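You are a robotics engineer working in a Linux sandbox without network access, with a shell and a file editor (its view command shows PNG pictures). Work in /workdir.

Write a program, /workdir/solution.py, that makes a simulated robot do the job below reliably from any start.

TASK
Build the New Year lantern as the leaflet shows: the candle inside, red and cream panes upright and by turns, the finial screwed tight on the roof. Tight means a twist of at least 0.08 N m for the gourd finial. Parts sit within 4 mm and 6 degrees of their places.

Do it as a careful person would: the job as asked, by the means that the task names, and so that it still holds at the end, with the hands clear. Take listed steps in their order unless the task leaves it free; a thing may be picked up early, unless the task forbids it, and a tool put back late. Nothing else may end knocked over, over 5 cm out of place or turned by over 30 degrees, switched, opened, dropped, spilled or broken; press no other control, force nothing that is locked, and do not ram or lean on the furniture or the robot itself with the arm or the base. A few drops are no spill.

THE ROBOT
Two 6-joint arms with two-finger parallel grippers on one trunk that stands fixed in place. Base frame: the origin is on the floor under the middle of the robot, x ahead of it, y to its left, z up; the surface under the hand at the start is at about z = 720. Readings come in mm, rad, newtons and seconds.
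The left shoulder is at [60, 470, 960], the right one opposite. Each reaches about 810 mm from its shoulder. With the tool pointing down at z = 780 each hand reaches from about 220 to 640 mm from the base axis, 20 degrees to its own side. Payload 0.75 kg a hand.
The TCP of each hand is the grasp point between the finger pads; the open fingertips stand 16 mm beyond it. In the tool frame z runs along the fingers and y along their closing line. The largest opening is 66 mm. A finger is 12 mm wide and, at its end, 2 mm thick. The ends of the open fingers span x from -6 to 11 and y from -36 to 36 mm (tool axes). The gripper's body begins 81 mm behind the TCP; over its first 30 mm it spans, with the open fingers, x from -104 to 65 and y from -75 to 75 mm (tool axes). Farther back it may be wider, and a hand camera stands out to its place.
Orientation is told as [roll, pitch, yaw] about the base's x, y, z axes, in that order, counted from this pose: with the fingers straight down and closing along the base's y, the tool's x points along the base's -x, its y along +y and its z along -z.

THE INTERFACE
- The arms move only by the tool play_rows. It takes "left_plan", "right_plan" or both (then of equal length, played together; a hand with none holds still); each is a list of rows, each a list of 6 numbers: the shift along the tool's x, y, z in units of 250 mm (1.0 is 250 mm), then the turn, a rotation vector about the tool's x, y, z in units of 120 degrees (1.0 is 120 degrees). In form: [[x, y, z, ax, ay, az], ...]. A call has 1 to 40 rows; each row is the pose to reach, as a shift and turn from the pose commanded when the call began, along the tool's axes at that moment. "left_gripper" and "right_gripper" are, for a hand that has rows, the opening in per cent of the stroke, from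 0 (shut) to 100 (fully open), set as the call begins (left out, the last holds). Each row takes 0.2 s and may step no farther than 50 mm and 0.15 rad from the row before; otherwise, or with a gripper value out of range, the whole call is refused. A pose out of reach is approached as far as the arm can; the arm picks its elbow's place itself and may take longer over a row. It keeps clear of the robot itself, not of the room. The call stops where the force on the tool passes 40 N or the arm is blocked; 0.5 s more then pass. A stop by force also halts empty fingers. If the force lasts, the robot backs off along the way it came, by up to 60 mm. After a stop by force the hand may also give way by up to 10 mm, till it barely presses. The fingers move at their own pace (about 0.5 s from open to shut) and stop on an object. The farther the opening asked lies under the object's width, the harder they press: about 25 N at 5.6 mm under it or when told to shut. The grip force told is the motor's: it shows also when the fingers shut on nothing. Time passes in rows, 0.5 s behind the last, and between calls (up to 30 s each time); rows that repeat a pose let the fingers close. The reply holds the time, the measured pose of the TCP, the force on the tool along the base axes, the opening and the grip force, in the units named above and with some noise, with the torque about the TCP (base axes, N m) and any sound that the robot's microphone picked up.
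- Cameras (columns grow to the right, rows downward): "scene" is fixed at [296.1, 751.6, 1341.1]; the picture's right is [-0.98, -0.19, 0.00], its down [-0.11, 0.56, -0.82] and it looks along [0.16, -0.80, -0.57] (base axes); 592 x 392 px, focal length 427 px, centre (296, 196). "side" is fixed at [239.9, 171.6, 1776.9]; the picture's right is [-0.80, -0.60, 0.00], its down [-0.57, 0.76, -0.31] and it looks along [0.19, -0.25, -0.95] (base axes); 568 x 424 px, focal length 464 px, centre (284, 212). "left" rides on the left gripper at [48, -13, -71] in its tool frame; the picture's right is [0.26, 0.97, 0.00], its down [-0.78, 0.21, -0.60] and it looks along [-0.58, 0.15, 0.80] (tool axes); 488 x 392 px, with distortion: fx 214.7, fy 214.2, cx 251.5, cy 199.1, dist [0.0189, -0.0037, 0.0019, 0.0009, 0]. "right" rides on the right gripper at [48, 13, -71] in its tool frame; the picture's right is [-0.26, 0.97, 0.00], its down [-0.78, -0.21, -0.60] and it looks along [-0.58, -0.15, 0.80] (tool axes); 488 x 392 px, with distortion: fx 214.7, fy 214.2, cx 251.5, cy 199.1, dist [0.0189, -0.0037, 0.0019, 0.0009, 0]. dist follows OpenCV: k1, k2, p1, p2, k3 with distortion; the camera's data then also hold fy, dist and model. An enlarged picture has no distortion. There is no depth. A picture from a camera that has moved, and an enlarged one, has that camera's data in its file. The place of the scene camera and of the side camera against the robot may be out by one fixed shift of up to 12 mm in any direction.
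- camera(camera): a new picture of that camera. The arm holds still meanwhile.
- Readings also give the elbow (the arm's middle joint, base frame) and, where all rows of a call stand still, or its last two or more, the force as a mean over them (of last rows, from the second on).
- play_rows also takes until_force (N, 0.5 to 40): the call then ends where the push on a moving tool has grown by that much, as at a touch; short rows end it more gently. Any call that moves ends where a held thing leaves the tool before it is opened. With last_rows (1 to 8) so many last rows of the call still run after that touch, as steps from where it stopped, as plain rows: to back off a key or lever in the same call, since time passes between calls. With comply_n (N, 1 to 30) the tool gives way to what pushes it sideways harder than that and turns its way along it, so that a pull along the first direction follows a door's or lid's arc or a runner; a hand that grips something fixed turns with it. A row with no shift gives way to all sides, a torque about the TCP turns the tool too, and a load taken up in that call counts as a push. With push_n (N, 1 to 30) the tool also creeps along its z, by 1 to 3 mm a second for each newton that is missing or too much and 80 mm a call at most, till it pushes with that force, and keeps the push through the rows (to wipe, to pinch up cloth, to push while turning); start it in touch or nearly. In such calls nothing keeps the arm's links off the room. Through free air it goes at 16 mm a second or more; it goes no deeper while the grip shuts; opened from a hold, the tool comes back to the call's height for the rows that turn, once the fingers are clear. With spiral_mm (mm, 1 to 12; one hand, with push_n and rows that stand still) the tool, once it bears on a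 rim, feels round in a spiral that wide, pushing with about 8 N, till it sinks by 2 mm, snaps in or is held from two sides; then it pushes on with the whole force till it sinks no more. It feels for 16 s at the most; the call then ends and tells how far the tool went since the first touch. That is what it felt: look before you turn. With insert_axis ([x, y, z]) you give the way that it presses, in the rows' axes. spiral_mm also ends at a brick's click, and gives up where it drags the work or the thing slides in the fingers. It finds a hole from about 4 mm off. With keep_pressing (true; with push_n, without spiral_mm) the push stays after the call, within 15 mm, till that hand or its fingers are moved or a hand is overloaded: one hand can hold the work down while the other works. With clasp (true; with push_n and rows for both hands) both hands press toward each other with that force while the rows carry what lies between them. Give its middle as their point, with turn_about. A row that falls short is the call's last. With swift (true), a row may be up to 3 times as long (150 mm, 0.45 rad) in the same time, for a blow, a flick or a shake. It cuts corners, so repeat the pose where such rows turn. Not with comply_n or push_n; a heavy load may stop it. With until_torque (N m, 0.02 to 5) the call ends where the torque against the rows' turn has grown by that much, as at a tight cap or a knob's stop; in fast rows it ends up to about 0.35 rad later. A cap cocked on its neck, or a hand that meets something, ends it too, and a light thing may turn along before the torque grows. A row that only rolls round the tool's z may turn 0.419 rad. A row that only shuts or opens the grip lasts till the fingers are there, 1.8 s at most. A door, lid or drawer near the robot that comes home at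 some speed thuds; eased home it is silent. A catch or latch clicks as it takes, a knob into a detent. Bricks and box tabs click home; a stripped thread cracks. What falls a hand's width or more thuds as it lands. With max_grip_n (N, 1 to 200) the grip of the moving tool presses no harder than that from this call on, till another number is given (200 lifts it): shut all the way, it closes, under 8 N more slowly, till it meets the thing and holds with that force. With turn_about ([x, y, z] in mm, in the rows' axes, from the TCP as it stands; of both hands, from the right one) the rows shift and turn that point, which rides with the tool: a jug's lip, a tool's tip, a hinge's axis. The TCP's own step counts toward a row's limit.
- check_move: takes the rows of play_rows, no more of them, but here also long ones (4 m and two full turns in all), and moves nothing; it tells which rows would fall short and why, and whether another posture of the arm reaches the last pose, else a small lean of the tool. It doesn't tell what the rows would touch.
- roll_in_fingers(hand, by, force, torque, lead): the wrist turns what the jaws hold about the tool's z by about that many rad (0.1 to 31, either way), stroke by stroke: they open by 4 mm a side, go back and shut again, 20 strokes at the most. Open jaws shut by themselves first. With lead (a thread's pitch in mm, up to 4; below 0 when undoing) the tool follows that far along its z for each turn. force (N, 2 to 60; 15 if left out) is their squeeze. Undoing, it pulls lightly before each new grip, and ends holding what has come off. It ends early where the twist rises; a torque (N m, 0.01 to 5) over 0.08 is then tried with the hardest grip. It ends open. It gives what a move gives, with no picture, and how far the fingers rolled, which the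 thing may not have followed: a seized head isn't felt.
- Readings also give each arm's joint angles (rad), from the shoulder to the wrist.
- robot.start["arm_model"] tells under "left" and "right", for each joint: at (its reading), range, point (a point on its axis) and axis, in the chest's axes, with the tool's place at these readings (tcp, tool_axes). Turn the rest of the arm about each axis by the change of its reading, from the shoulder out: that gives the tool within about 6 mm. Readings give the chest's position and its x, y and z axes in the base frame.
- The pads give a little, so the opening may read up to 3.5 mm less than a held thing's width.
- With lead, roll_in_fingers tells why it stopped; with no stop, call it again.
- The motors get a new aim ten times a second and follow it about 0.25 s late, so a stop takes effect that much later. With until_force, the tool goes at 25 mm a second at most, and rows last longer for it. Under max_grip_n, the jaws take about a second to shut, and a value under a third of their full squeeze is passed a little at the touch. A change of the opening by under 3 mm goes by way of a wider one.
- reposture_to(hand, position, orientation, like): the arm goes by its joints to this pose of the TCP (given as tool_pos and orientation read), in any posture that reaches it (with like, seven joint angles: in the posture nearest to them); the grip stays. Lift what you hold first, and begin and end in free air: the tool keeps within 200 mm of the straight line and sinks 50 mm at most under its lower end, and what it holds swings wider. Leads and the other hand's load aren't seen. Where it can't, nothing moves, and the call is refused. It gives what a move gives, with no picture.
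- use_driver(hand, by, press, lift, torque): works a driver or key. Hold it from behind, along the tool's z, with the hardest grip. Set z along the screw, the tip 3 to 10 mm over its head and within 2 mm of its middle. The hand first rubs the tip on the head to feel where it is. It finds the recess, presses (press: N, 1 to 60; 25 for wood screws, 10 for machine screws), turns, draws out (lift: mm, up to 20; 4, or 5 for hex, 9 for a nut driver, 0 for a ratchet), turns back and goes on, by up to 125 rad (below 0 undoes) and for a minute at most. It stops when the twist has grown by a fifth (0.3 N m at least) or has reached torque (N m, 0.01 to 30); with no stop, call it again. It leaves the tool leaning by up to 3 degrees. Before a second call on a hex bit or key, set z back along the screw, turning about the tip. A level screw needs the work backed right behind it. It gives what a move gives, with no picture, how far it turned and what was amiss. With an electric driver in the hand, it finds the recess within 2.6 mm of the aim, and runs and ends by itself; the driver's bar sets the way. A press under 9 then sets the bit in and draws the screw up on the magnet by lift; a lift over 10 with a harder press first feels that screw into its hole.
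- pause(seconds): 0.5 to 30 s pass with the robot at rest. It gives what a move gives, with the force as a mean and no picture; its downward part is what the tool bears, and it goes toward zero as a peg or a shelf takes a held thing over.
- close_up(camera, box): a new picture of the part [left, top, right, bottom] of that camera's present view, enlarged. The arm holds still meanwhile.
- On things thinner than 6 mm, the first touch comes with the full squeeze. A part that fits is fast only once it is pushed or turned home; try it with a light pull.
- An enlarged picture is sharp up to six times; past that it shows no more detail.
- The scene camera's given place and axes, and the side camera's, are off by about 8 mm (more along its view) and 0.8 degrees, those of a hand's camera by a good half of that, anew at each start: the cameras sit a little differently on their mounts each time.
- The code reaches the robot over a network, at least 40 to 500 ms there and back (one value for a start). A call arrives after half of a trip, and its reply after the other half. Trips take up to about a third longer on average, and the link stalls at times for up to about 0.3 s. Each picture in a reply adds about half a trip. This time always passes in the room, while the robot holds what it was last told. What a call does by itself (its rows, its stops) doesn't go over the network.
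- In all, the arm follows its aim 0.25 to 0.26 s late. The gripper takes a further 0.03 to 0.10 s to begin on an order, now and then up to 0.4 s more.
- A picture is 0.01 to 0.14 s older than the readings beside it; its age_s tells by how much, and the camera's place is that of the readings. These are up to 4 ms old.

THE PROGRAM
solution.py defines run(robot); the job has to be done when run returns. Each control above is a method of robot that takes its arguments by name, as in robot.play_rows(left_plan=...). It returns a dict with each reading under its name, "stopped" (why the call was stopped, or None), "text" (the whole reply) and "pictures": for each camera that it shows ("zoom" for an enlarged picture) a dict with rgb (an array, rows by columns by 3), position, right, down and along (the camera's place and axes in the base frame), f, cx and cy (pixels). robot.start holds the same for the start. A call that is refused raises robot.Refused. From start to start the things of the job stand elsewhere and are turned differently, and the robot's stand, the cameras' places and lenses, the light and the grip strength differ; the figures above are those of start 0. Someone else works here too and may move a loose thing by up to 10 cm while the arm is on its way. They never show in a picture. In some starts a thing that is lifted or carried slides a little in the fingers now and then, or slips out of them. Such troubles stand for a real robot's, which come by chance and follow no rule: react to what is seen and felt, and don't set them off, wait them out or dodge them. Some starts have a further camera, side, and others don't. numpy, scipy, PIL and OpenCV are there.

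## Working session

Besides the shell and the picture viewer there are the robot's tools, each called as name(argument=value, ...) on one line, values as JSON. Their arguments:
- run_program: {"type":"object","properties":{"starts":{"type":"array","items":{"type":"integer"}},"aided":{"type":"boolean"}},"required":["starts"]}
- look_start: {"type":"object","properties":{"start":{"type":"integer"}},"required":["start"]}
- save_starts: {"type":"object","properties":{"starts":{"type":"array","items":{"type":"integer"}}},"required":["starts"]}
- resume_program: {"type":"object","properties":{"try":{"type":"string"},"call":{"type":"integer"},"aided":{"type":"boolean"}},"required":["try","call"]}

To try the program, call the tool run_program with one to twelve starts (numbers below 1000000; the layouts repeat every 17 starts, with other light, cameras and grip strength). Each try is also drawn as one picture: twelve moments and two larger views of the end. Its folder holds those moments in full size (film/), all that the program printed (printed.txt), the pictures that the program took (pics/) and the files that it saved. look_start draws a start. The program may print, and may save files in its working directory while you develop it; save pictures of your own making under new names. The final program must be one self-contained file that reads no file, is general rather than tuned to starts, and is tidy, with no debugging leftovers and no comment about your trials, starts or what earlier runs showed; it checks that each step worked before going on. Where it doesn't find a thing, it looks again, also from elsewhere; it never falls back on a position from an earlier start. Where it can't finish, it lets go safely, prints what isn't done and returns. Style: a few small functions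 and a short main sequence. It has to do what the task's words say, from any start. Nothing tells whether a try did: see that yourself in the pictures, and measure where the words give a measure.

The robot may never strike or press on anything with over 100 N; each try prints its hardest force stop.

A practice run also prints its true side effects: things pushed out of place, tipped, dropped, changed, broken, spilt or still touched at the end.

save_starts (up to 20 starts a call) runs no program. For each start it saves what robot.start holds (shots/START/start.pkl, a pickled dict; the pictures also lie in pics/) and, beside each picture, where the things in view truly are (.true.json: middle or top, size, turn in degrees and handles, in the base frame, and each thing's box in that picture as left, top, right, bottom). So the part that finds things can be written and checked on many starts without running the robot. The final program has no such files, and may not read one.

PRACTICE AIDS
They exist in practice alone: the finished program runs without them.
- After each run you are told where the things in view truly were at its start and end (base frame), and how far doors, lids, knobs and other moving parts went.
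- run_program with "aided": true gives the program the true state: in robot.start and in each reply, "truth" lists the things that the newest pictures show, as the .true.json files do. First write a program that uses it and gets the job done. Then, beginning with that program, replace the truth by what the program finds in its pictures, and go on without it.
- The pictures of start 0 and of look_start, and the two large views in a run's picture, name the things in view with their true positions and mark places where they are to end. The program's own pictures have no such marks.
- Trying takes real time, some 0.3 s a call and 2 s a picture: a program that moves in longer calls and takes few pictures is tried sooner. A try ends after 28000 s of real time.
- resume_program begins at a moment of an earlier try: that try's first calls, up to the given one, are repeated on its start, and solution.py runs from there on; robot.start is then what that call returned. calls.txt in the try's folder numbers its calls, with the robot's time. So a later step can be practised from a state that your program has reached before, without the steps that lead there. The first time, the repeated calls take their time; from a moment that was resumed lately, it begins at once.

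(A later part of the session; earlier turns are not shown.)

```bash
cd /workdir; cat dev/hooks.py dev/x_main.py dev/x_pane.py dev/x_fin.py dev/build.py dev/t_lean.py; cat src/d_world.py
```

```text
# ================================================================ DEV HOOKS
import pickle, time, os, sys
np.set_printoptions(precision=2, suppress=True, linewidth=200)
_LOG = open('log.txt', 'w'); _N = [0, 0]; _TRUTH = {}; _CLOCK = [0]
def _real():
    os.utime('log.txt'); return os.path.getmtime('log.txt') - _T0
_T0 = os.path.getmtime('log.txt')
def log(*a):
    print('[%d %.0f %.0f]' % (_N[0], _CLOCK[0], _real()), *a, file=_LOG, flush=True)
def wrap(a, period=2 * np.pi): return (a + period / 2) % period - period / 2
def six(e): return '%s %s' % (e[:3].round(1), (e[3:] / DEG).round(1))
class Spy:
    def __init__(s, r): s.r = r; s.start = r.start; s.Refused = r.Refused
    def __getattr__(s, k):
        if k in ('r',) or k.startswith('__'): raise AttributeError(k)
        f = getattr(s.r, k)
        def g(**kw):
            out = f(**kw); _N[0] += 1; _CLOCK[0] = out.get('clock', _CLOCK[0])
            if out.get('truth'):
                _TRUTH['last'] = out['truth']
                with open('truth.pkl', 'ab') as fh: pickle.dump((_N[0], _CLOCK[0], out['truth']), fh)
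            if out.get('stopped'): log('STOPPED', k, out['stopped'])
            if k not in ('close_up', 'camera'):
                t = out['text']
                for line in t.split('\n'):
                    if line and 'joints allow' not in line and not line.startswith(('clock', 'left_', 'right_', 'chest', 'truth')): log('   text:', line[:300])
            return out
        return g
def bgr(v): return (255 * (np.clip(v.image[:, :, ::-1], 0, 255) / 255.) ** 0.7).astype(np.uint8)
os.makedirs('ov', exist_ok=True)
_track, _last = track, {}
def track(view, shape, T, spread, blockers):
    out = _track(view, shape, T, spread, blockers)
    _last.update(view=view, shape=shape, T=T, spread=spread, blockers=blockers, out=out)
    return out
def overlay(tag):
    v, out = _last['view'], _last['out']; im = bgr(v)
    line = Outline(v, _last['shape'], out[0], _last['blockers'])
    for q in line.uv: cv2.circle(im, (int(q[0] * 16), int(q[1] * 16)), 10, (0, 255, 0), -1, cv2.LINE_AA, 4)
    cv2.putText(im, '%d %s %.2f' % (_N[0], tag, out[1]), (4, 385), 0, .55, (0, 0, 0), 3); cv2.putText(im, '%d %s %.2f' % (_N[0], tag, out[1]), (4, 385), 0, .55, (0, 255, 255), 1)
    _N[1] += 1; cv2.imwrite('ov/%04d_%d.jpg' % (_N[0], _N[1]), im, [1, 88])
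    with open('fits.pkl', 'ab') as f:
        pickle.dump(dict(n=_N[0], tag=tag, T=_last['T'], spread=_last['spread'], out=out, bl=[(getattr(b[0], 'tag', None), b[1], b[2]) for b in _last['blockers']]), f)
    return line.amount
_gs = gripper_shape
def gripper_shape(o, c=0):
    s = _gs(o, c); s.tag = ('grip', o, c); return s
for _k in BASE, CANDLE, POST, RED, CREAM, CROWN, ROOF, FINIAL: _k.shape.tag = _k.name
RACK.tag = 'rack'
def wrapm(cls, name):
    def deco(f):
        old = getattr(cls, name)
        setattr(cls, name, lambda *a, **k: f(old, *a, **k))
    return deco
def nm(s, t): return '%s%d' % (t.kind.name, s.things.index(t))
@wrapm(Scene, 'measure')
def _(old, s, arm, view, thing, *a, **k):
    sc = old(s, arm, view, thing, *a, **k); am = overlay(arm.side[0] + ' ' + nm(s, thing))
    log('    measure', arm.side[0], nm(s, thing), 'score %.2f amount %d f %d' % (sc, am, view.f), 'moved', six(between(_last['T'], _last['out'][0])), 'sd', six(np.sqrt(np.diag(_last['spread']))))
    return sc
@wrapm(Scene, 'look_at_fingers')
def _(old, s, arm):
    ok = old(s, arm); overlay('fingers'); log('fingers', arm.side, '%.2f' % _last['out'][1], arm.camera.T[:3, 3]); return ok
@wrapm(Scene, 'confirm')
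def _(old, s, arm, thing, T):
    n = _N[0]; ok = old(s, arm, thing, T)
    if _N[0] > n: overlay('confirm %s %s' % (thing.kind.name, ok)); log('  confirm', thing.kind.name, T[:3, 3], ok, '%.2f' % _last['out'][1], thing.pose[:3, 3] if ok else '')
    return ok
@wrapm(Scene, 'guesses')
def _(old, s, arm, view, kind):
    g = old(s, arm, view, kind); log(' guesses', arm.side, kind.name, len(g), np.array([x[0] for x in g[:8]])); return g
@wrapm(Cell, 'travel')
def _(old, s, arm, B, *a, **k):
    t = time.process_time(); old(s, arm, B, *a, **k); log('  travel', arm.side[0], B[:3, 3].round(), 'err', six(between(B, arm.pose)), 'q', arm.links.read, 'cpu %.1f' % (time.process_time() - t))
def truth(*names):
    for t in _TRUTH.get('last', []):
        if not names or any(n in t['name'] for n in names): log('      TRUE', t['name'], t['centre'], 'yaw', t['yaw'], 'tilt', t['tilt'], t['foot_top_z'])
def report(s):
    for t in s.things:
        if t.found: log('   thing', nm(s, t), apply(t.pose, [0, 0, t.shape.ball[0][2]]).round(1), 'foot %.1f yaw %.1f lean %.1f' % (t.pose[2, 3], heading(t.pose[:, 0]) / DEG, lean(t.pose) / DEG))
        else: log('   MISSING', nm(s, t))
def dump(s):
    F = s.known.frames; ix = lambda f: None if f is None else F.index(f)
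    st = dict(P=s.known.P, start=_START[0], n=_N[0], extra={k: v for k, v in s.__dict__.items() if isinstance(v, (int, float, str, np.ndarray))},
              frames=[dict(errors=f.errors, read=f.read) if isinstance(f, Links) else dict(T=f.T, parent=ix(f.parent)) for f in F],
              things=[(t.found, t.rack is not None) for t in s.things], more=[dict(origin=t.origin, seat=t.seat, tries=t.tries, done=t.done) for t in s.things],
              arms=[dict(sag=a.sag, play=a.play, command=a.command, told=a.told, width=a.width, held=ix(a.held), reply={k: v for k, v in a.reply.items() if k != 'pictures'}) for a in s.arms])
    pickle.dump(st, open('state_%d.pkl' % _N[0], 'wb')); log('STATE saved', _N[0])
_START = [None]
def restore(robot, path):
    st = pickle.load(open(path, 'rb')); robot.start = _START[0] = st['start']; s = Job(robot); F = s.known.frames; _N[0] = st['n']
    s.known.P = st['P']; s.__dict__.update(st['extra'])
    for f, d in zip(F, st['frames']):
        f.__dict__.update(d)
        if 'parent' in d: f.parent = None if d['parent'] is None else F[d['parent']]
    for t, (found, rack) in zip(s.things, st['things']): t.found, t.rack = found, t.kind.rack if rack else None
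    for t, d in zip(s.things, st.get('more', ())): t.__dict__.update(d)
    for a, d in zip(s.arms, st['arms']):
        a.__dict__.update(d); a.held = None if d['held'] is None else F[d['held']]
    return s
def fresh(robot):
    st = dict(robot.start); st['pictures'] = {k: dict(v, rgb=v['rgb'][:8, :8]) for k, v in st['pictures'].items()}; _START[0] = st
    return Job(robot)
@wrapm(Hands, 'steer')
def _(old, s, arm, host, target, watch, *a, **k):
    moving = arm.held or arm.hand
    def w():
        m0 = between(host.pose @ target, moving.pose); ok = bool(watch()); log('   steer', arm.side[0], nm(s, host), ok, 'before', six(m0), 'after', six(between(host.pose @ target, moving.pose))); return ok
    r = old(s, arm, host, target, w, *a, **k); log('  steered', r); return r
@wrapm(Arm, 'grip')
def _(old, a, o, **k):
    T = a.pose; r = old(a, o, **k); log('  grip', a.side[0], o, 'width', a.width, 'force', a.reply[a.side + '_finger_force'], 'moved', six(between(T, a.pose))); return r
@wrapm(Hands, 'lift')
def _(old, s, arm, thing, G, h):
    r = old(s, arm, thing, G, h); log('  lifted', nm(s, thing), r, 'pad in thing', apply(inv(thing.T), PAD), 'lean %.1f' % (lean(thing.pose) / DEG)); return r
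@wrapm(Hands, 'lower')
def _(old, s, arm, host, seat, depth):
    r = old(s, arm, host, seat, depth); log('  pressed', r, six(between(host.pose @ seat, arm.held.pose)), 'force', arm.reply[arm.side + '_ft_force']); return r
@wrapm(Hands, 'take')
def _(old, s, arm, t, plan, *a):
    log('TAKE', nm(s, t), 'at', t.pose[:3, 3], 'cost %.2f' % plan.cost)
    if plan.cost < np.inf: log('  plan', arm.side[0], 'tilt %.0f z %.0f' % (180 - lean(plan.grasp) / DEG, apply(plan.grasp, PAD)[2]), 'q', arm.joints(t.pose @ plan.grasp), 'goal', plan.goal[:3, 3], arm.joints(plan.goal @ plan.grasp))
    return old(s, arm, t, plan, *a)
@wrapm(Job, 'fit_in')
def _(old, s, arm, thing, host, seat, *a, **k):
    if thing.done: return True
    log('FIT', nm(s, thing)); r = old(s, arm, thing, host, seat, *a, **k)
    log('FITTED', r, nm(s, thing), 'at', apply(thing.pose, [0, 0, thing.shape.ball[0][2]]), 'in host', thing.T[:3, 3], 'off %.1f' % length((thing.T - seat)[:2, 3]), 'lean %.1f' % (lean(thing.T) / DEG))
    near(apply(thing.pose, thing.shape.ball[0])); truth('base'); dump(s); return r
def near(p):
    t = min(_TRUTH.get('last', []), key=lambda t: length(p - t['centre']), default=None)
    if t: log('      TRUE', t['name'], t['centre'], 'yaw', t['yaw'], 'tilt', t['tilt'], t['foot_top_z'])
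@wrapm(Job, 'carry_out')
def _(old, s, step):
    import traceback
    def logged():
        try: step()
        except Exception: log('FAILED', traceback.format_exc()); dump(s); raise
    logged.__name__ = step.__name__
    log('STEP', step.__name__); r = old(s, logged); dump(s); audit(s, step.__name__)
    if not r or step.__name__ in ('get_ready', 'withdraw'): report(s)
    return r
def audit(s, tag):
    if not _TRUTH: return
    s.robot.camera(camera='scene'); tt = _TRUTH['last']; b = [t for t in tt if 'base' in t['name']]
    if b and tag not in ('get_ready', 'draw_base_near'):
        c = np.array(b[0]['centre'][:2]); log('AUDIT', tag, 'base', b[0]['centre'], b[0]['yaw'], [(t['name'].replace('lantern ', ''), round(length(t['centre'][:2] - c), 1), t['centre'][2], t['tilt']) for t in tt if length(t['centre'][:2] - c) < 80 and t is not b[0]])
def steps(job, names):
    for name in names:
        if not job.carry_out(getattr(job, name)): break
@wrapm(Arm, 'follow')
def _(old, a, path, *ar, **k):
    d = dict(side=a.side, n=_N[0], q0=a.links.read.copy(), path=np.array([a.links.reading(q) for q in path]), sag=a.sag.copy(), play=a.play.copy(), free=k.get('free', True), held=a.held and a.held.kind.name, c0=inverse(inv(a.shoulder) @ a.command))
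    r = old(a, path, *ar, **k); d.update(q1=a.links.read.copy(), stopped=r)
    with open('moves.pkl', 'ab') as f: pickle.dump(d, f)
    if len(path) < 12: log('     move', a.side[0], len(path), 'by', ((d['path'][-1] - d['q0']) * 1e3).round(), 'miss', ((d['q1'] - d['path'][-1]) * 1e3).round(1))
    return r
@wrapm(Hands, 'attempt')
def _(old, s, action, arm, thing, *a):
    def act(*a):
        try: return action(*a)
        except Slipped as e:
            log('SLIPPED', e, nm(s, thing), 'believed', thing.pose[:3, 3], 'width', arm.width); print('SLIPPED', nm(s, thing), _N[0]); dump(s); raise
    return old(s, act, arm, thing, *a)
@wrapm(Hands, 'find_again')
def _(old, s, arm, thing):
    log('FIND AGAIN', nm(s, thing), thing.pose[:3, 3]); print('FIND AGAIN', nm(s, thing), _N[0]); old(s, arm, thing); log('FOUND AGAIN', thing.pose[:3, 3])
@wrapm(Scene, 'search')
def _(old, s, arm, kinds):
    dump(s); return old(s, arm, kinds)
@wrapm(Hands, 'leave')
def _(old, s, arm, thing, host, seat):
    log('  release at', six(between(host.pose @ seat, thing.pose))); r = old(s, arm, thing, host, seat)
    log('  left', r, six(between(seat, thing.T)), 'middle', apply(inv(seat) @ thing.T, thing.shape.ball[0][2] * Z) - thing.shape.ball[0][2] * Z); return r
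@wrapm(Hands, 'inspect')
def _(old, s, arm, thing, host):
    r = old(s, arm, thing, host); log('  inspect', nm(s, thing), r, six(between(thing.seat, thing.T)), 'hand', apply(inv(host.pose @ thing.seat) @ arm.pose, PAD)); return r
@wrapm(Arm, 'roll')
def _(old, a, angle, *ar, **k):
    q = a.links.read[5]; stop = old(a, angle, *ar, **k); r = a.reply
    log('    roll %.2f q6 %.3f -> %.3f lag %.1f' % (angle, q, a.links.read[5], 1e3 * wrap(inverse(inv(a.shoulder) @ a.command)[5] - a.links.read[5])), 'torque', r['right_wrist_torque'], 'force', r['right_ft_force'], 'w', a.width, 'grip', r['right_finger_force']); return stop
@wrapm(Job, 'finial_height')
def _(old, s, arm):
    z = old(s, arm); log('FINIAL on roof', s.finial.T[:3, 3], 'lean %.1f' % (lean(s.finial.T) / DEG), 'hand', apply(inv(s.roof.pose), arm.pose[:3, 3]), 'roof', six(between(pose(9 * Z), s.roof.T)), 'base yaw %.1f' % (heading(s.base.pose[:, 0]) / DEG)); truth('base', 'roof'); return z
ALL = ['get_ready', 'draw_base_near', 'put_candle', 'put_posts', 'put_panes', 'put_crown', 'put_roof', 'fetch_finial', 'put_finial', 'withdraw']
@wrapm(Arm, 'bear')
def _(old, a, force):
    T = a.pose; old(a, force); r = a.reply
    log('    grip bear', force, 'moved', six(between(T, a.pose)), 'force', r['right_ft_force'], 'torque', r['right_wrist_torque'], 'w', a.width)

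_run, _Job = run, Job
def run(robot):
    spy = Spy(robot); st = dict(robot.start); st['pictures'] = {k: dict(v, rgb=v['rgb'][:8, :8]) for k, v in st['pictures'].items()}; _START[0] = st
    _run(spy)

def explore(self):
    arm = self.right
    self.observe(self.left, 70, 400)
    rng = np.random.default_rng(int(abs(self.base.pose[0, 0]) * 1e6) + int(arm.reply['clock'] * 1000))
    slot = turned((rng.integers(6) + 0.5) * SIXTH) @ pose((SLOT, 0, 20))
    pane = sorted(self.all(RED), key=lambda t: abs(t.pose[1, 3]))[0]
    assert self.take(arm, pane, self.plan_grasp(arm, pane, RED.grasps, [self.base.pose @ slot], 156))
    seat = self.bring(arm, self.base, slot); self.set_in(arm, self.base, seat)
    arm.held, pane.seat, G = None, seat, inv(pane.T); pane.hang(self.base)
    arm.grip(22)
    at = lambda x, z=0: self.base.pose @ seat @ pose((x, 0, z)) @ G
    def state():
        self.inspect(arm, pane, self.base); foot, slant = between(seat, pane.T)[[0, 4]]
        t = min((t for t in _TRUTH['last'] if 'pane' in t['name']), key=lambda t: length(np.array(t['centre']) - apply(pane.pose, 62 * Z)))
        return foot, slant / DEG, t['tilt'], apply(inv(self.base.pose @ seat) @ arm.pose, PAD)[0]
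    def centre(x): self.settle(arm, at(x), doubt([3, 0.4, 3], 1.0), 2, free=False)
    def slow(foot, s):
        x = foot - np.sign(s) * (arm.width / 2 - 2.5)
        arm.glide(at(x + np.sign(s) * 5), 3); arm.glide(at(x), 0.5); arm.glide(at(foot), 3)
    def narrow(foot, s):
        centre(foot); arm.grip(10); arm.glide(at(foot - np.sign(s) * 2.3), 1); arm.glide(at(foot), 1); arm.grip(22)
    def cage6(foot, s): centre(foot); arm.grip(6); arm.grip(6); arm.grip(22)
    def cage7up(foot, s): centre(foot); arm.grip(7); arm.glide(at(foot, 30), 4); arm.grip(22); arm.glide(at(foot), 6)
    def squeeze(foot, s): centre(foot); arm.grip(0); arm.grip(22)
    def soft(foot, s): centre(foot); arm.grip(0, max_grip_n=3); arm.grip(22, max_grip_n=200)
    def steps_(foot, s): centre(foot); arm.grip(14); arm.grip(9); arm.grip(5.5); arm.grip(22)
    ways = [slow, narrow, cage6, cage7up, squeeze, soft, steps_]
    foot, s, T, h = state(); log('TRIAL direct -> foot %.1f s %.1f T %d hand %.1f' % (foot, s, T, h))
    for i in range(28):
        way = ways[(i + int(slot[0, 3])) % len(ways)]
        if abs(s) < 1.3:
            side = rng.choice([-1, 1]); arm.glide(at(foot + side * (arm.width / 2 + 2)), 4); arm.glide(at(foot), 4); s = 3 * side
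        s0 = s; way(foot, s); foot, s, T, h = state()
        log('TRIAL', way.__name__, 'from %.1f -> foot %.1f s %.1f T %d hand %.1f' % (s0, foot, s, T, h))
    self.let_go(arm, pane)
Job.explore = explore

def get_ready(self):
    for arm in self.arms:
        arm.anchor(); self.look_at_fingers(arm)
    for arm in self.right, self.left: self.travel(arm, self.home(arm))
    trays = {self.right: [[RED, CREAM], [ROOF]], self.left: [[POST], [CANDLE, CROWN]]}
    for arm in self.right, self.left:
        self.travel(arm, arm.radial(np.array([300, 160 * arm.sign, 1000.0]), 22 * DEG))
        self.look(arm, self.base) if self.base.found else self.search(arm, [BASE])
        self.find(arm, [BASE])
        for distance, tilt, turn in (330, 45, -25), (300, 20, 30):
            self.view(arm, self.base.pose[:3, 3], distance, tilt, turn); self.look(arm, self.base)
        for kinds in trays[arm]: self.find(arm, kinds)
        self.withdraw()

def run(robot):
    job = fresh(Spy(robot))
    steps(job, ['get_ready', 'draw_base_near', 'explore'])
STATE='/workdir/runs/023_start4/state_467.pkl'
def explore(self):
    arm, finial = self.right, self.finial
    self.observe(self.left, 200)
    self.persist(self.start_finial, self.right, self.finial)
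    arm.glide(raised(arm.pose, 21))
    def note(tag):
        r = arm.reply; t = _TRUTH['last']; g = lambda k: [x for x in t if k in x['name']]; b = g('base')[0]
        log('NOTE', tag, 'q6 %.3f w %.1f' % (arm.links.read[5], arm.width), 'tz %.3f' % (-arm.told[:3, 2] @ r['right_wrist_torque']), 'f', r['right_ft_force'], 'z %.1f' % (apply(inv(self.roof.pose), arm.pose[:3, 3])[2] - 10 - finial.T[2, 3]),
            'crown', (g('crown')[0]['yaw'] - b['yaw'] + 30) % 60 - 30, 'fin', [(g('roof')[0]['yaw'] - x['yaw']) % 360 for x in g('finial')], (np.array(g('crown')[0]['centre']) - b['centre']).astype(int).tolist()[:2], 'panes', [int(p['tilt']) for p in g('pane') if 'tray' not in p['name']])
    def step(a, n=1):
        arm.play_rows([[0, 0, 0, 0, 0, a]] * n); note('step %.2f' % a); return -arm.told[:3, 2] @ arm.reply['right_wrist_torque']
    for force in 8, 8, 14, 20, 25, 14, 14, 14:
        if finial.T[2, 3] < HOME + 1.6: break
        self.wind_back(arm)
        arm.grip(0); note('gripped'); arm.bear(force); note('borne %d' % force)
        arm.roll(STROKE - arm.links.read[5], until_torque=0.1); note('stroke')
        arm.bear(0); self.finial_height(arm)
    dump(self)
    stop = False
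    for _ in range(3):
        self.wind_back(arm); idle = np.mean([step(0.03) for i in range(6)]); arm.grip(0); arm.bear(20); note('borne')
        for k in range(3):
            stop = arm.roll(1.6, 0.08, until_torque=0.06); note('slow')
            if stop: break
        if stop: break
        arm.bear(0); self.finial_height(arm)
    for force, limit in (25, 0.12), (30, 0.16):
        arm.bear(force); note('borne'); 
        for i in range(14):
            if step(0.03) - idle > limit:
                for k in range(3): arm.note(self.robot.pause(seconds=0.5)); note('pause')
                break
        arm.bear(0); note('eased'); self.finial_height(arm); note('open')
        self.wind_back(arm); step(0.04); arm.grip(0)
    self.let_go(arm, finial)
Job.explore = explore

def run(robot):
    job = restore(Spy(robot), STATE)
    log('STEP put_finial')
    steps(job, ['explore', 'withdraw'])
"""build.py [extra dev files...] -> solution.py (src/*.py in order, then extras)"""
import sys,glob
parts=sorted(glob.glob('/workdir/src/*.py'))+sys.argv[1:]
open('/workdir/solution.py','w').write(''.join(open(p).read() for p in parts))
import pickle,glob,sys,numpy as np
out=[]
for r in sorted(glob.glob('/workdir/runs/02[38]_*')):
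    T=[]
    with open(r+'/truth.pkl','rb') as f:
        while True:
            try: T.append(pickle.load(f))
            except EOFError: break
    tt=T[-1][2]; b=[t for t in tt if 'base' in t['name']]
    if not b: continue
    c=np.array(b[0]['centre'][:2]); ps=[t for t in tt if 'pane' in t['name'] and 'tray' not in t['name'] and np.linalg.norm(t['centre'][:2]-c)<80]
    po=[t for t in tt if 'post' in t['name'] and np.linalg.norm(t['centre'][:2]-c)<80]
    print(r[-11:],[(round(np.linalg.norm(p['centre'][:2]-c)-60.62,1),p['tilt']) for p in ps])
    out+=[(np.linalg.norm(p['centre'][:2]-c)-60.62,p['tilt']) for p in ps]
out=np.array(out)
for t in np.unique(out[:,1]):
    v=out[out[:,1]==t,0]; print(t,len(v),'out',v[v>0].mean().round(2) if (v>0).any() else '', (v>0).sum(),'in',v[v<0].mean().round(2) if (v<0).any() else '',(v<0).sum(), 'abs',np.abs(v).mean().round(2))
print(ps[0])


# ---------------------------------------------------------------- what is known, and how well

def doubt(shift, turn):
    """Standard deviations of a pose, from mm and degrees (one number or three of each)."""
    return np.r_[np.ones(3) * shift, np.ones(3) * turn * DEG]


class Filter:
    """A Kalman filter over the small errors of all frames."""
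    SIZE = 162

    def __init__(self):
        self.P, self.frames, self.used = np.zeros((self.SIZE, self.SIZE)), [], 0

    def enrol(self, frame, size):
        self.frames.append(frame)
        self.used += size
        return slice(self.used - size, self.used)

    def relate(self, a, b):
        """Frame b's pose in a's axes, how it depends on the errors, and its covariance."""
        (Ta, Ja), (Tb, Jb) = locate(a), locate(b)
        T = inv(Ta) @ Tb
        J = Jb - adjoint(inv(T)) @ Ja
        return T, J, J @ self.P @ J.T

    def correct(self, a, b, found, info, noise):
        """Takes in that b was fitted at this pose in a's axes."""
        T, J, spread = self.relate(a, b)
        spread, gain = spread + noise, self.P @ J.T
        miss = between(T, found)
        self.absorb(gain @ np.linalg.solve(spread, miss))
        rest = between(self.relate(a, b)[0], found) - noise @ np.linalg.solve(spread, miss)
        self.absorb(gain @ np.linalg.solve(spread, rest))
        self.P -= gain @ np.linalg.solve(np.eye(6) + info @ spread, info) @ gain.T
        self.P = (self.P + self.P.T) / 2

    def absorb(self, step):
        for frame in self.frames:
            frame.absorb(step[frame.slot])


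def locate(frame):
    """A frame's pose in the base frame (None is that frame itself), and how it depends on the errors."""
    return frame.locate() if frame else (pose(), np.zeros((6, Filter.SIZE)))


class Frame:
    """A pose T in the axes of a parent frame (of the robot's base, if it has none)."""

    def __init__(self, known, parent, T, sigmas):
        self.known, self.slot = known, known.enrol(self, 6)
        self.put(parent, T, sigmas)

    def put(self, parent, T, sigmas, pivot=None):
        """Forgets all about the frame and sets it anew."""
        self.parent, self.T = parent, T
        self.known.P[self.slot] = self.known.P[:, self.slot] = 0
        self.blur(sigmas, pivot)

    def blur(self, sigmas, pivot=None):
        """Adds doubt, about the frame itself or a pivot given in the parent's axes."""
        A = adjoint(inv(self.T) @ (self.T if pivot is None else pivot)) * sigmas
        self.known.P[self.slot, self.slot] += A @ A.T

    def hang(self, parent):
        """Changes the parent and keeps what is known."""
        self.T, J, _ = self.known.relate(parent, self)
        self.parent, P = parent, self.known.P
        P[self.slot] = J @ P
        P[:, self.slot] = P @ J.T

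    def absorb(self, step):
        self.T = self.T @ nudge(step)

    def locate(self):
        T, J = locate(self.parent)
        J = adjoint(inv(self.T)) @ J
        J[:, self.slot] += np.eye(6)
        return T @ self.T, J

    @property
    def pose(self):
        return self.parent.pose @ self.T if self.parent else self.T
```

```bash
cd /workdir; cat src/c_vision.py src/b_parts.py
```

```text
# ---------------------------------------------------------------- fitting models to pictures

class View:
    """An undistorted picture; points are given in its camera's axes."""

    def __init__(self, picture):
        self.f, self.centre = picture['f'], np.array([picture['cx'], picture['cy']]) - 0.5
        self.image = cv2.GaussianBlur(picture['rgb'].astype(np.float32), (0, 0), 0.8)
        self.size = np.array(self.image.shape[1::-1])
        self.maps = {}

    def pixel(self, points):
        return self.centre + self.f * points[..., :2] / np.maximum(points[..., 2:], 1)

    def shows(self, points, margin=3):
        uv = self.pixel(points)
        return (points[..., 2] > 15) & (uv > margin).all(-1) & (uv < self.size - 1 - margin).all(-1)

    def sample(self, uv):
        uv = uv.astype(np.float32)
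        return cv2.remap(self.image, uv[..., 0], uv[..., 1], cv2.INTER_LINEAR, borderMode=cv2.BORDER_REPLICATE)

    def tint(self, name, points):
        """From 0 to 1, how well the picture has the colour red, gold or pale at these points."""
        if name not in self.maps:
            r, g, b = np.log(self.image + 14).transpose(2, 0, 1)
            red, gold = r - g - 0.5 * (g - b), g - b - 0.5 * (r - g)
            self.maps['red'], self.maps['gold'] = np.clip((red - 0.1) / 0.2, 0, 1), np.clip((gold - 0.45) / 0.25, 0, 1)
            self.maps['pale'] = (1 - self.maps['red']) * (1 - self.maps['gold']) * (g > np.median(g) - 0.5)
        i, j = np.moveaxis(np.clip(np.round(self.pixel(points)), 0, self.size - 1).astype(int), -1, 0)
        return self.maps[name][j, i] * self.shows(points)

    def edge_maps(self, cell):
        """How clearly an edge faces each of 16 ways (and of 8, sign aside), at 1/cell size."""
        if cell not in self.maps:
            small = np.log(cv2.resize(self.image, None, fx=1 / cell, fy=1 / cell, interpolation=cv2.INTER_AREA) + 14)
            gx, gy = cv2.Sobel(small, -1, 1, 0) / 8, cv2.Sobel(small, -1, 0, 1) / 8
            total, maps = (gx * gx + gy * gy).mean(2) + 0.03 ** 2, []
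            for a in np.arange(16) * np.pi / 8:
                g = gx * np.float32(np.cos(a)) + gy * np.float32(np.sin(a))
                maps.append(cv2.GaussianBlur(((g * g).mean(2) / total) ** 2 * (g.mean(2) > 0), (0, 0), 0.8))
            maps = np.array(maps)
            maps[:, [0, -1]] = maps[:, :, [0, -1]] = 0
            self.maps[cell] = np.concatenate([maps, maps[:8] + maps[8:]])
        return self.maps[cell]


class Outline:
    """The edge points of a shape that a view shows, with the shape at pose T in the camera's axes."""

    def __init__(self, view, shape, T, blockers=(), every=1):
        rows, eye = shape.rows[::every], inv(T)[:3, 3]
        sight = unit(eye - rows[:, :3])
        f1, f2 = (sight * rows[:, 6:9]).sum(1), (sight * rows[:, 9:12]).sum(1)
        rim = f1 * f2 < 0
        ok = (rim | (rows[:, 12] > 0) & (np.minimum(f1, f2) > 0.05)) & view.shows(apply(T, rows[:, :3]))
        ok[ok] = ~shape.hides(rows[ok, :3], eye, -0.2)
        for other, T_other, grow in blockers:
            ok[ok] = ~other.hides(apply(inv(T_other) @ T, rows[ok, :3]), inv(T_other)[:3, 3], grow)
        rows, rim = rows[ok], rim[ok]
        self.local, self.points = rows[:, :3], apply(T, rows[:, :3])
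        self.uv = view.pixel(self.points)
        along = view.pixel(self.points + 0.1 * rows[:, 3:6] @ T[:3, :3].T) - self.uv
        outward = view.pixel(self.points + 0.05 * (rows[:, 6:9] + rows[:, 9:12]) @ T[:3, :3].T) - self.uv
        self.normal = unit(np.c_[along[:, 1], -along[:, 0]])
        self.normal[rim & ((outward * self.normal).sum(1) > 0)] *= -1
        self.sign = rows[:, 13] * (rim | (rows[:, 6:9] == rows[:, 9:12]).all(1))
        self.weight = rows[:, 14] * np.linalg.norm(along, axis=1) * self.points[:, 2] / (0.1 * view.f)
        self.amount = float(self.weight.sum() * shape.step * every)

    def moved(self, steps):
        return self.local + steps[:, None, :3] + np.cross(steps[:, None, 3:], self.local)


def edges_near(view, line, reach):
    """For each outline point, the offsets of the picture's edges along its normal, and their clearness."""
    steps = np.arange(-reach - 2, reach + 2.01, 0.5)
    across = line.uv[:, None] + steps[None, :, None] * line.normal[:, None]
    tangent = line.normal[:, None, ::-1] * [-1, 1]
    colour = sum(view.sample(across + k * tangent) for k in (-1.2, 0, 1.2)) / 3
    slope = (colour[:, 4:] - colour[:, :-4]) / 2
    contrast = (slope / ((colour[:, 4:] + colour[:, :-4]) / 2 + 14))[:, 1:-1]
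    size = np.sqrt((slope * slope).mean(2))
    a, b, c = size[:, :-2], size[:, 1:-1], size[:, 2:]
    peak = (b > a) & (b >= c)
    energy = (contrast * contrast).mean(2) * np.where(line.sign[:, None] * contrast.mean(2) < 0, 0.02, 1)
    clear = peak * energy / (energy + 0.035 ** 2) * np.sqrt(b / (size.max(1, keepdims=True) + 1e-6))
    return steps[3:-3] + 0.25 * (a - c) / np.where(peak, a - 2 * b + c, -1), clear


def fit(view, shape, T, prior, spread, blockers=(), reaches=(8, 5, 3, 2, 2)):
    """Draws the outline onto the picture's edges, from pose T, held to prior by the covariance spread.

    Gives the pose, the share of the outline that lies on edges, and the information gained.
    """
    hold = np.linalg.inv(spread)
    for reach in reaches:
        line = Outline(view, shape, T, blockers)
        if line.amount < 20:
            return T, 0.0, np.zeros((6, 6))
        offset, clear = edges_near(view, line, reach)
        pull = np.c_[line.normal * view.f, -(line.normal * (line.uv - view.centre)).sum(1)]
        pull = pull / line.points[:, 2:] @ T[:3, :3]
        J = np.c_[pull, np.cross(line.local, pull)]
        gone, step = between(prior, T), np.zeros(6)
        for width in reach * np.array([0.7, 0.5, 0.4, 0.33, 0.33]):
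            vote = clear * np.exp(-0.5 * ((offset - (J @ step)[:, None]) / width) ** 2)
            total = vote.sum(1)
            trust = line.weight * total / (total + 0.15) / (2 + 2 * width ** 2)
            info = (J.T * trust) @ J
            step = np.linalg.solve(info + hold, (J.T * trust) @ ((vote * offset).sum(1) / (total + 1e-9)) - hold @ gone)
        T = T @ nudge(step)
    hit = (clear * np.exp(-0.5 * ((offset - (J @ step)[:, None]) / 1.2) ** 2)).max(1)
    return T, float(hit @ line.weight / line.weight.sum()), info


def sweep(view, line, T, steps, cell):
    """The share of the outline that lies on edges, at pose T moved by each of these steps."""
    maps = view.edge_maps(cell)
    way = np.round(np.arctan2(line.normal[:, 1], line.normal[:, 0]) * 8 / np.pi).astype(int)
    way = np.where(line.sign == 0, 16 + way % 8, (way + 8 * (line.sign < 0)) % 16)
    uv = (view.pixel(apply(T, line.moved(steps))) + 0.5) / cell
    uv = np.clip(uv, 0, np.array(maps.shape[:0:-1]) - 1).astype(int)
    return maps[way, uv[..., 1], uv[..., 0]] @ line.weight / line.weight.sum()


SCATTER = np.random.default_rng(0).normal(size=(2000, 6)) * np.linspace(0, 1, 2000)[:, None] ** 0.25 * 1.5


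def track(view, shape, T, spread, blockers):
    """Fits a shape that is expected at pose T; the greater the doubt, the wider it first looks round."""
    line = Outline(view, shape, T, blockers, 1 + len(shape.rows) // 400)
    if line.amount < 20:
        return T, 0.0, np.zeros((6, 6))
    steps = SCATTER @ np.linalg.cholesky(spread).T
    stray = ((view.pixel(apply(T, line.moved(steps[::20]))) - line.uv) * line.normal).sum(2).std(0).max()
    best = fit(view, shape, T, T, spread, blockers)
    if best[1] < (0.5 if stray < 2 else 0.72):
        cell = int(np.clip(stray / 5, 2, 8))
        scores = sweep(view, line, T, steps, cell) * (1 - 0.006 * (SCATTER ** 2).sum(1))
        for step in steps[np.argsort(-scores)[:5]]:
            found = fit(view, shape, T @ nudge(step), T, spread, blockers, (3 * cell + 4, 2 * cell + 3, 6, 4, 3, 2, 2))
            best = found if found[1] > best[1] + 0.01 else best
            if best[1] > 0.75:
                break
    return best


# ---------------------------------------------------------------- the parts and the gripper

SOCKET = 70.0          # from the lantern's axis to a post
SLOT = 60.62           # from the lantern's axis to a pane
PAD = np.array([3.0, 0, 10])   # the middle of the finger pads in the tool's axes


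def base_shape():
    s = Shape()
    s.solid(lathe([(86, 13.6), (86, 19.4)], 6))
    for k in range(6):
        corner, side = turned(k * SIXTH), turned((k + 0.5) * SIXTH)
        s.solid(apply(corner, lathe([(8.34, 19.4), (8.34, 38)], 24, (SOCKET, 0))), above(20))
        s.mark(apply(corner, circle(4.11, 38, 16, (SOCKET, 0))), sign=-1, weight=2)
        for wall in (SLOT - 6.89, SLOT + 3.89):
            s.solid(apply(side, block([wall, wall + 3], [-25.1, 25.1], [19.4, 34.44])),
                    lambda a, b: min(a[2], b[2]) > 20, weight=0.5)
    s.mark(circle(23.22, 26.8), sign=1)
    s.mark(circle(19.75, 26.8), sign=-1)
    return s


def candle_shape():
    s = Shape(2)
    s.solid(lathe([(19, 0), (19, 52.5)]))
    s.solid(lathe([(1.8, 52.5), (4.65, 59.2), (0.6, 73)], 12), upright, weight=2)
    return s


def post_shape():
    s = Shape(2)
    for end in pose(), pose((0, 0, 144), spin(np.pi * X)):
        for profile in [(1.9, 0), (3.76, 4.5), (3.76, 17)], [(6.2, 17), (6.2, 25), (5, 27)]:
            level = apply(end, profile[0][1] * Z)[2]
            s.solid(apply(end, lathe(profile, 16)), lambda a, b: upright(a, b) or abs(a[2] - level) < 0.01)
        s.solid(apply(end, lathe([(5, 27), (6.14, 30), (5.42, 33)], 16)), upright)
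    s.solid(lathe([(5.42, 33), (5.42, 111)], 16), upright, weight=0.6)
    return s


def pane_shape(coins):
    s = Shape()
    s.solid(block([-2.5, 2.5], [-24.85, 24.85], [0, 124]))
    for face in (turned(way) @ pose((2.5, 0, 0), np.c_[Y, Z, X]) for way in (0, np.pi)):
        frames = [(21.6, 16, 120, 1)] + [(18.65, 20.4, 116.8, 1), (17.6, 21.5, 115.7, -1)] * coins
        for y, low, high, sign in frames:
            corners = [[-y, low, 0], [y, low, 0], [y, high, 0], [-y, high, 0]]
            s.mark(apply(face, corners), face[:3, 2], sign=sign, weight=0.6 if coins else 1)
        for radius, z in [(8.7, 95), (12.5, 71.5), (8.7, 48.1)] * coins:
            s.mark(apply(face, circle(radius, 0, 24, (0, z))), face[:3, 2], sign=1)
    return s


def crown_shape():
    s = Shape()
    for k in range(6):
        corner, side = turned(k * SIXTH), turned((k + 0.5) * SIXTH)
        s.solid(apply(corner, lathe([(9.2, 0), (9.2, 18)], 24, (SOCKET, 0))))
        s.mark(apply(corner, circle(5, 18, 16, (SOCKET, 0))), sign=-1, weight=2)
        tab = np.vstack([block([78], [-2.7, 2.7], [3, 12.4]), block([92.2], [-2.7, 2.7], [7.3, 16.7])])
        s.solid(apply(corner, tab), weight=0.4)
        s.solid(apply(side, block([SLOT - 5.9, SLOT + 5.9], [-29, 29], [1.3, 17.8])), lambda a, b: length(a - b) > 20)
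    return s


def roof_shape():
    s = Shape()
    tiers = [(88, 13), (57.5, 22.8), (34.7, 35.1), (14, 54.8)]
    s.solid(lathe([(60, 0), (60, 13)], 6), None)
    s.mark(circle(*tiers[0], 6))
    for low, high in zip(tiers, tiers[1:]):
        s.solid(lathe([low, high], 6), None)
        for k in range(6):
            for way in -1, 1:
                rib = apply(turned(k * SIXTH), [[r, 0.77 * way, z + 1] for r, z in (low, high)])
                s.line(*rib[::way], Z, Z, sign=1, weight=0.5)
    s.solid(lathe([(11.7, 54.8), (11.7, 68.6)], 24), above(56), weight=2)
    s.solid(lathe([(3, 68.6), (3, 80), (2, 81)], 12), above(70), weight=2)
    return s


def finial_shape():
    s = Shape(1.5)
    s.solid(lathe([(12.3, 0), (12.3, 17.7), (6.3, 24.7)], 24))
    s.solid(lathe([(6.3, 24.7), (8.1, 31.5), (1.5, 37.5)], 16), upright)
    return s


@lru_cache(None)
def gripper_shape(opening, camera_side=0):
    """The hand in the tool's axes; with a camera_side (1 or -1), the camera's case too."""
    s = Shape(2)
    for way in -1, 1:
        def finger(points):
            return (points + [0, opening / 2, 0]) * [1, way, 1]
        wedge = np.vstack([block([-1.8, 8.2], [-0.1, 1.55], [15.45]), block([-22.2, 18.6], [5.75, 27], [-39.4])])
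        s.solid(finger(wedge), above(0), sign=-1)
        knuckle = [block([-22, 22], [6, 28], [-39.4]), block([-27, 33], [7, 30], [-47, -66]), block([-24, 24], [9, 40], [-95])]
        s.solid(finger(np.vstack(knuckle)), None)
    s.solid(np.vstack([block([-26, 22], [-75, 75], [-81, -105]), block([-35, 30], [-25, 25], [-81, -215])]), None)
    s.solid(block([-104, -35], [-23, 23], [-88, -132]), None)
    if camera_side:
        s.solid(block([30, 65], [2 * camera_side, 26 * camera_side], [-68, -94]), None)
    return s


def solid_shape(points):
    s = Shape()
    s.solid(points, None)
    return s
```

```bash
cd /workdir; cat src/a_geometry.py; cat dev/ed.py dev/offline.py dev/smoke.py
```

```text
"""Builds the New Year lantern: candle, posts, red panes, cream panes, crown, roof, finial.

Every part has a wire model that is fitted to enlarged pictures. One Kalman filter holds the
places of the parts together with the errors of the arms and cameras, so each picture both
finds a part and calibrates the hand that looks at it. Lengths are in mm, angles in rad.
"""
from collections import namedtuple
from functools import cached_property, lru_cache

import cv2
import numpy as np
from scipy.spatial import ConvexHull
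from scipy.spatial.transform import Rotation

TABLE = 720.0
DEG = np.pi / 180
SIXTH = np.pi / 3
X, Y, Z = np.eye(3)


class Trouble(Exception):
    """A step did not work."""


class Slipped(Trouble):
    """The held thing has left the fingers."""


# ---------------------------------------------------------------- poses

def spin(vector):
    return cv2.Rodrigues(np.asarray(vector, float))[0]


def rotvec(R):
    return Rotation.from_matrix(R).as_rotvec()


def pose(place=(0, 0, 0), R=np.eye(3)):
    T = np.eye(4)
    T[:3, :3], T[:3, 3] = R, place
    return T


def turned(angle, axis=Z):
    return pose(R=spin(angle * axis))


def inv(T):
    return pose(-T[:3, :3].T @ T[:3, 3], T[:3, :3].T)


def apply(T, points):
    return np.asarray(points, float) @ T[:3, :3].T + T[:3, 3]


def nudge(step):
    return pose(step[:3], spin(step[3:]))


def between(A, B):
    """The shift and turn that lead from pose A to pose B, in A's axes."""
    D = inv(A) @ B
    return np.r_[D[:3, 3], rotvec(D[:3, :3])]


def adjoint(T):
    R = T[:3, :3]
    return np.block([[R, np.cross(T[:3, 3], R.T).T], [np.zeros((3, 3)), R]])


def raised(T, height):
    return pose(height * Z) @ T


def unit(v):
    return v / (np.linalg.norm(v, axis=-1, keepdims=True) + 1e-12)


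def length(v):
    return float(np.linalg.norm(v))


def heading(v):
    return float(np.arctan2(v[1], v[0]))


def within(A, B, near):
    return (np.abs(between(A, B)) < near).all()


def apart(A, B):
    """The level distance between two poses."""
    return length((A - B)[:2, 3])


def lean(T):
    return float(np.arccos(np.clip(T[2, 2], -1, 1)))


# ---------------------------------------------------------------- wire models

def circle(radius, z, n=32, at=(0, 0)):
    a = np.arange(n) * 2 * np.pi / n
    radius *= 1 + 0.65 * (1 - np.cos(np.pi / n)) * (n > 6)
    return np.c_[at[0] + radius * np.cos(a), at[1] + radius * np.sin(a), np.full(n, float(z))]


def lathe(profile, n=32, at=(0, 0)):
    return np.vstack([circle(r, z, n, at) for r, z in profile])


def block(xs, ys, zs):
    return np.array([[x, y, z] for x in xs for y in ys for z in zs], float)


class Shape:
    """Convex solids, which hide what lies behind them, and sample points on their edges.

    A row holds a point, its edge's direction, the normals of the two faces that meet there,
    whether it shows as a crease, the sign of the step in brightness across it, and a weight.
    """

    def __init__(self, step=2.5):
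        self.step, self.solids, self.wires, self.rows = step, [], [], np.zeros((0, 15))

    def line(self, a, b, n1, n2, crease=True, sign=0, weight=1.0):
        a, b = np.asarray(a, float), np.asarray(b, float)
        n = max(1, round(length(b - a) / self.step))
        rest = np.r_[unit(b - a), n1, n2, crease, sign, weight * length(b - a) / n / self.step]
        points = a + (np.arange(n)[:, None] + 0.5) / n * (b - a)
        self.rows = np.vstack([self.rows, np.c_[points, np.tile(rest, (n, 1))]])

    def solid(self, points, keep=lambda a, b: True, **style):
        hull = ConvexHull(points)
        middle = points.mean(0)
        radius = np.linalg.norm(points - middle, axis=1).max()
        self.solids.append((np.unique(hull.equations.round(5), axis=0), middle, radius))
        for i, (corners, neighbours) in enumerate(zip(hull.simplices, hull.neighbors)):
            for k, j in enumerate(neighbours):
                n1, n2 = hull.equations[i, :3], hull.equations[j, :3]
                a, b = points[np.delete(corners, k)]
                if j > i and n1 @ n2 < 0.9999:
                    self.wires.append(np.linspace(a, b, 2 + int(length(b - a) / 6)))
                    if keep and keep(a, b):
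                        self.line(a, b, n1, n2, n1 @ n2 < 0.8, **style)

    def mark(self, points, normal=Z, **style):
        """A closed line drawn on a face, anticlockwise; sign 1 is brighter within."""
        for a, b in zip(points, np.roll(points, -1, 0)):
            self.line(a, b, normal, normal, **style)

    @cached_property
    def cloud(self):
        """Points some 6 mm apart on all edges."""
        points = np.vstack(self.wires)
        return points[np.unique(np.round(points / 6), axis=0, return_index=True)[1]]

    @cached_property
    def ball(self):
        middle = (self.cloud.min(0) + self.cloud.max(0)) / 2
        return middle, np.linalg.norm(self.cloud - middle, axis=1).max() + 4

    def hides(self, points, eye, grow=0.0):
        hidden, rays = np.zeros(len(points), bool), eye - points
        ways = unit(rays)

        def passing(middle, radius):
            arm = middle - points
            return (arm * arm).sum(1) - (arm * ways).sum(1) ** 2 < (radius + 2 * grow + 1) ** 2

        for planes, middle, radius in self.solids if passing(*self.ball).any() else ():
            near = np.flatnonzero(passing(middle, radius) & ~hidden)
            rate = rays[near] @ planes[:, :3].T + 1e-12
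            t = -(points[near] @ planes[:, :3].T + planes[:, 3] - grow) / rate
            enter, leave = np.where(rate < 0, t, 0).max(1), np.where(rate >= 0, t, 1).min(1)
            hidden[near] = np.maximum(enter, 0) < np.minimum(leave, 1)
        return hidden

    def gap(self, other, T, far=40.0):
        """About how far the other shape, at pose T in this one's axes, keeps from it; far at most."""
        gap = far
        if length(apply(T, other.ball[0]) - self.ball[0]) < self.ball[1] + other.ball[1] + far:
            for shape, points in (self, apply(T, other.cloud)), (other, apply(inv(T), self.cloud)):
                for planes, middle, radius in shape.solids:
                    near = points[((points - middle) ** 2).sum(1) < (radius + far) ** 2]
                    gap = (near @ planes[:, :3].T + planes[:, 3]).max(1).min(initial=gap)
        return gap


def above(z):
    return lambda a, b: max(a[2], b[2]) > z


def upright(a, b):
    return abs(a[2] - b[2]) > 0.01
def sub(path, old, new):
    s=open(path).read(); assert s.count(old)==1,(path,old,s.count(old)); open(path,'w').write(s.replace(old,new))
import sys,glob,pickle,time,json
sys.path.insert(0,'/workdir/dev')
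for _p in sorted(glob.glob('/workdir/src/*.py')): exec(open(_p).read())
from sheet import *
np.set_printoptions(precision=2,suppress=True,linewidth=200)
def six(e): return '%s %s' % (e[:3].round(1), (e[3:] / DEG).round(1))
class Fake:
    Refused=KeyError
    def close_up(s,camera,box):
        p=dict(s.pic); k=488/(box[2]-box[0])
        if k!=1:
            M=np.array([[k,0,-box[0]*k+(k-1)/2],[0,k,-box[1]*k+(k-1)/2]]); p['rgb']=cv2.warpAffine(p['rgb'],M,(488,392),flags=cv2.INTER_CUBIC)
            p['f']*=k; p['cx']=(p['cx']-box[0])*k; p['cy']=(p['cy']-box[1])*k
        return {'pictures':{'zoom':p}}
def pic(run,n):
    f=zooms('/workdir/runs/'+run)[n]; p=json.load(open(f+'.json')); p['rgb']=np.ascontiguousarray(cv2.imread(f+'.png')[:,:,::-1]); return p
def restore(run,n):
    st=pickle.load(open('/workdir/runs/%s/state_%d.pkl'%(run,n),'rb')); robot=Fake(); robot.start=st['start']; s=Job(robot); F=s.known.frames
    s.known.P = st['P']; s.__dict__.update(st['extra'])
    for f, d in zip(F, st['frames']):
        f.__dict__.update(d)
        if 'parent' in d: f.parent = None if d['parent'] is None else F[d['parent']]
    for t, (found, rack) in zip(s.things, st['things']): t.found, t.rack = found, t.kind.rack if rack else None
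    for t, d in zip(s.things, st.get('more', ())): t.__dict__.update(d)
    for a, d in zip(s.arms, st['arms']):
        a.__dict__.update(d); a.held = None if d['held'] is None else F[d['held']]
    return s
def true_things(n):
    out={}
    for f in glob.glob('/workdir/shots/%d/**/*.true.json'%(n%17),recursive=True):
        d=json.load(open(f))
        for t in (d if isinstance(d,list) else d['things']): out[tuple(t['centre'])]=t
    return list(out.values())
"""smoke.py N: runs /workdir/solution.py against a kinematic fake robot with perfect vision"""
import os,sys,glob,json,pickle
os.makedirs('/workdir/tmp/t',exist_ok=True); os.chdir('/workdir/tmp/t')
exec(compile(open('/workdir/solution.py').read(),'solution.py','exec'))
n=int(sys.argv[1]); TT={}
for f in glob.glob(f'/workdir/shots/{n}/pics/*.true.json'):
    for t in json.load(open(f))['things']: TT[tuple(t['centre'])]=t
TT=list(TT.values()); JOB=[None]; CALLS={}
class Robot:
    Refused=KeyError
    start=pickle.load(open(f'/workdir/shots/{n}/start.pkl','rb'))
    def __init__(s):
        s.r={k:v for k,v in s.start.items() if k!='pictures'}; s.r.update(text='',stopped=None,truth=TT); s.cmd={}
    def out(s,name): CALLS[name]=CALLS.get(name,0)+1; return dict(s.r)
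    def put(s,side):
        arm=getattr(JOB[0],side); q=inverse(inv(arm.shoulder)@s.cmd[side]); q=q+Arm.SAG*Links.load(q); T=arm.shoulder@forward(q)[0]
        s.r[side+'_tool_pos']=T[:3,3].tolist(); s.r[side+'_orientation']=Rotation.from_matrix((T@inv(DOWN))[:3,:3]).as_euler('xyz').tolist()
    def reposture_to(s,hand,position,orientation,like):
        s.cmd[hand]=pose(position,Rotation.from_euler('xyz',orientation).as_matrix())@DOWN; s.put(hand); return s.out('repo')
    def play_rows(s,**k):
        side='left' if 'left_plan' in k else 'right'; json.dumps(k); rows=np.array(k[side+'_plan'])*np.repeat([250,120*DEG],3); assert 0<len(rows)<=40
        s.cmd[side]=s.cmd[side]@nudge(rows[-1]); s.put(side); g=k.get(side+'_gripper'); J=JOB[0]; arm=getattr(J,side)
        if g is not None: s.r[side+'_grip_width']=g*.66 if g else min(J.things,key=lambda t:length(apply(t.pose,t.shape.ball[0])-arm.pose[:3,3])-t.shape.ball[1]*(t is J.base and not J.candle.done)*.5 if not hasattr(arm,'want') else t is not arm.want).kind.widths[0]-1
        if len(rows)==1 and abs(rows[0][5]-0.03)<1e-6 and s.r[side+'_grip_width']<30 and J.finial.T[2,3]<70.2: s.r['right_wrist_torque']=[0,0,.3]
        else: s.r['right_wrist_torque']=[0,0,0.]
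        if J.finial.parent is J.roof and rows[-1][5]>1.5 and s.r[side+'_grip_width']<30:
            J.finial.T[2,3]=max(J.finial.T[2,3]-rows[-1][5]/6.28,69.8)
            if J.finial.T[2,3]<69.9: s.cmd[side]=s.cmd[side]@turned(-1); s.put(side); return dict(s.out('rows'),stopped='torque')
        return s.out('rows')
    def pause(s,seconds): return s.out('pause')
    def camera(s,camera): return s.out('cam')
_init=Job.__init__
def init(s,robot):
    _init(s,robot); JOB[0]=s; tt=list(TT); y0=np.mean([x['centre'][1] for x in TT if 'post' in x['name']])-315
    for t in s.things:
        if t.kind is FINIAL: t.expect(pose((680,y0+220,722)),1,1); continue
        m=next(x for x in tt if all(w in x['name'] for w in t.kind.name.split())); tt.remove(m)
        t.expect(pose((*m['centre'][:2],m['centre'][2]-m['size'][2]/2))@turned((m['yaw']+90*('pane' in m['name']))*DEG),1,1)
Job.__init__=init
_take=Hands.take
def take(s,arm,t,*a): arm.want=t; return _take(s,arm,t,*a)
Hands.take=take
Arm.PLAY=Arm.PLAY*0.01
FAIL=[int(a) for a in sys.argv[2:]]; LOOKS=[0]
def look(s,arm,t,*a,**k):
    LOOKS[0]+=1; return [] if FAIL and FAIL[0]<=LOOKS[0]<FAIL[1] else [t,*a]
Scene.look=look; Scene.look_at_fingers=lambda s,a:True
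def search(s,arm,kinds):
    for t in s.all(*kinds): t.found=True
Scene.search=search
run(Robot()); print(CALLS,LOOKS)
```

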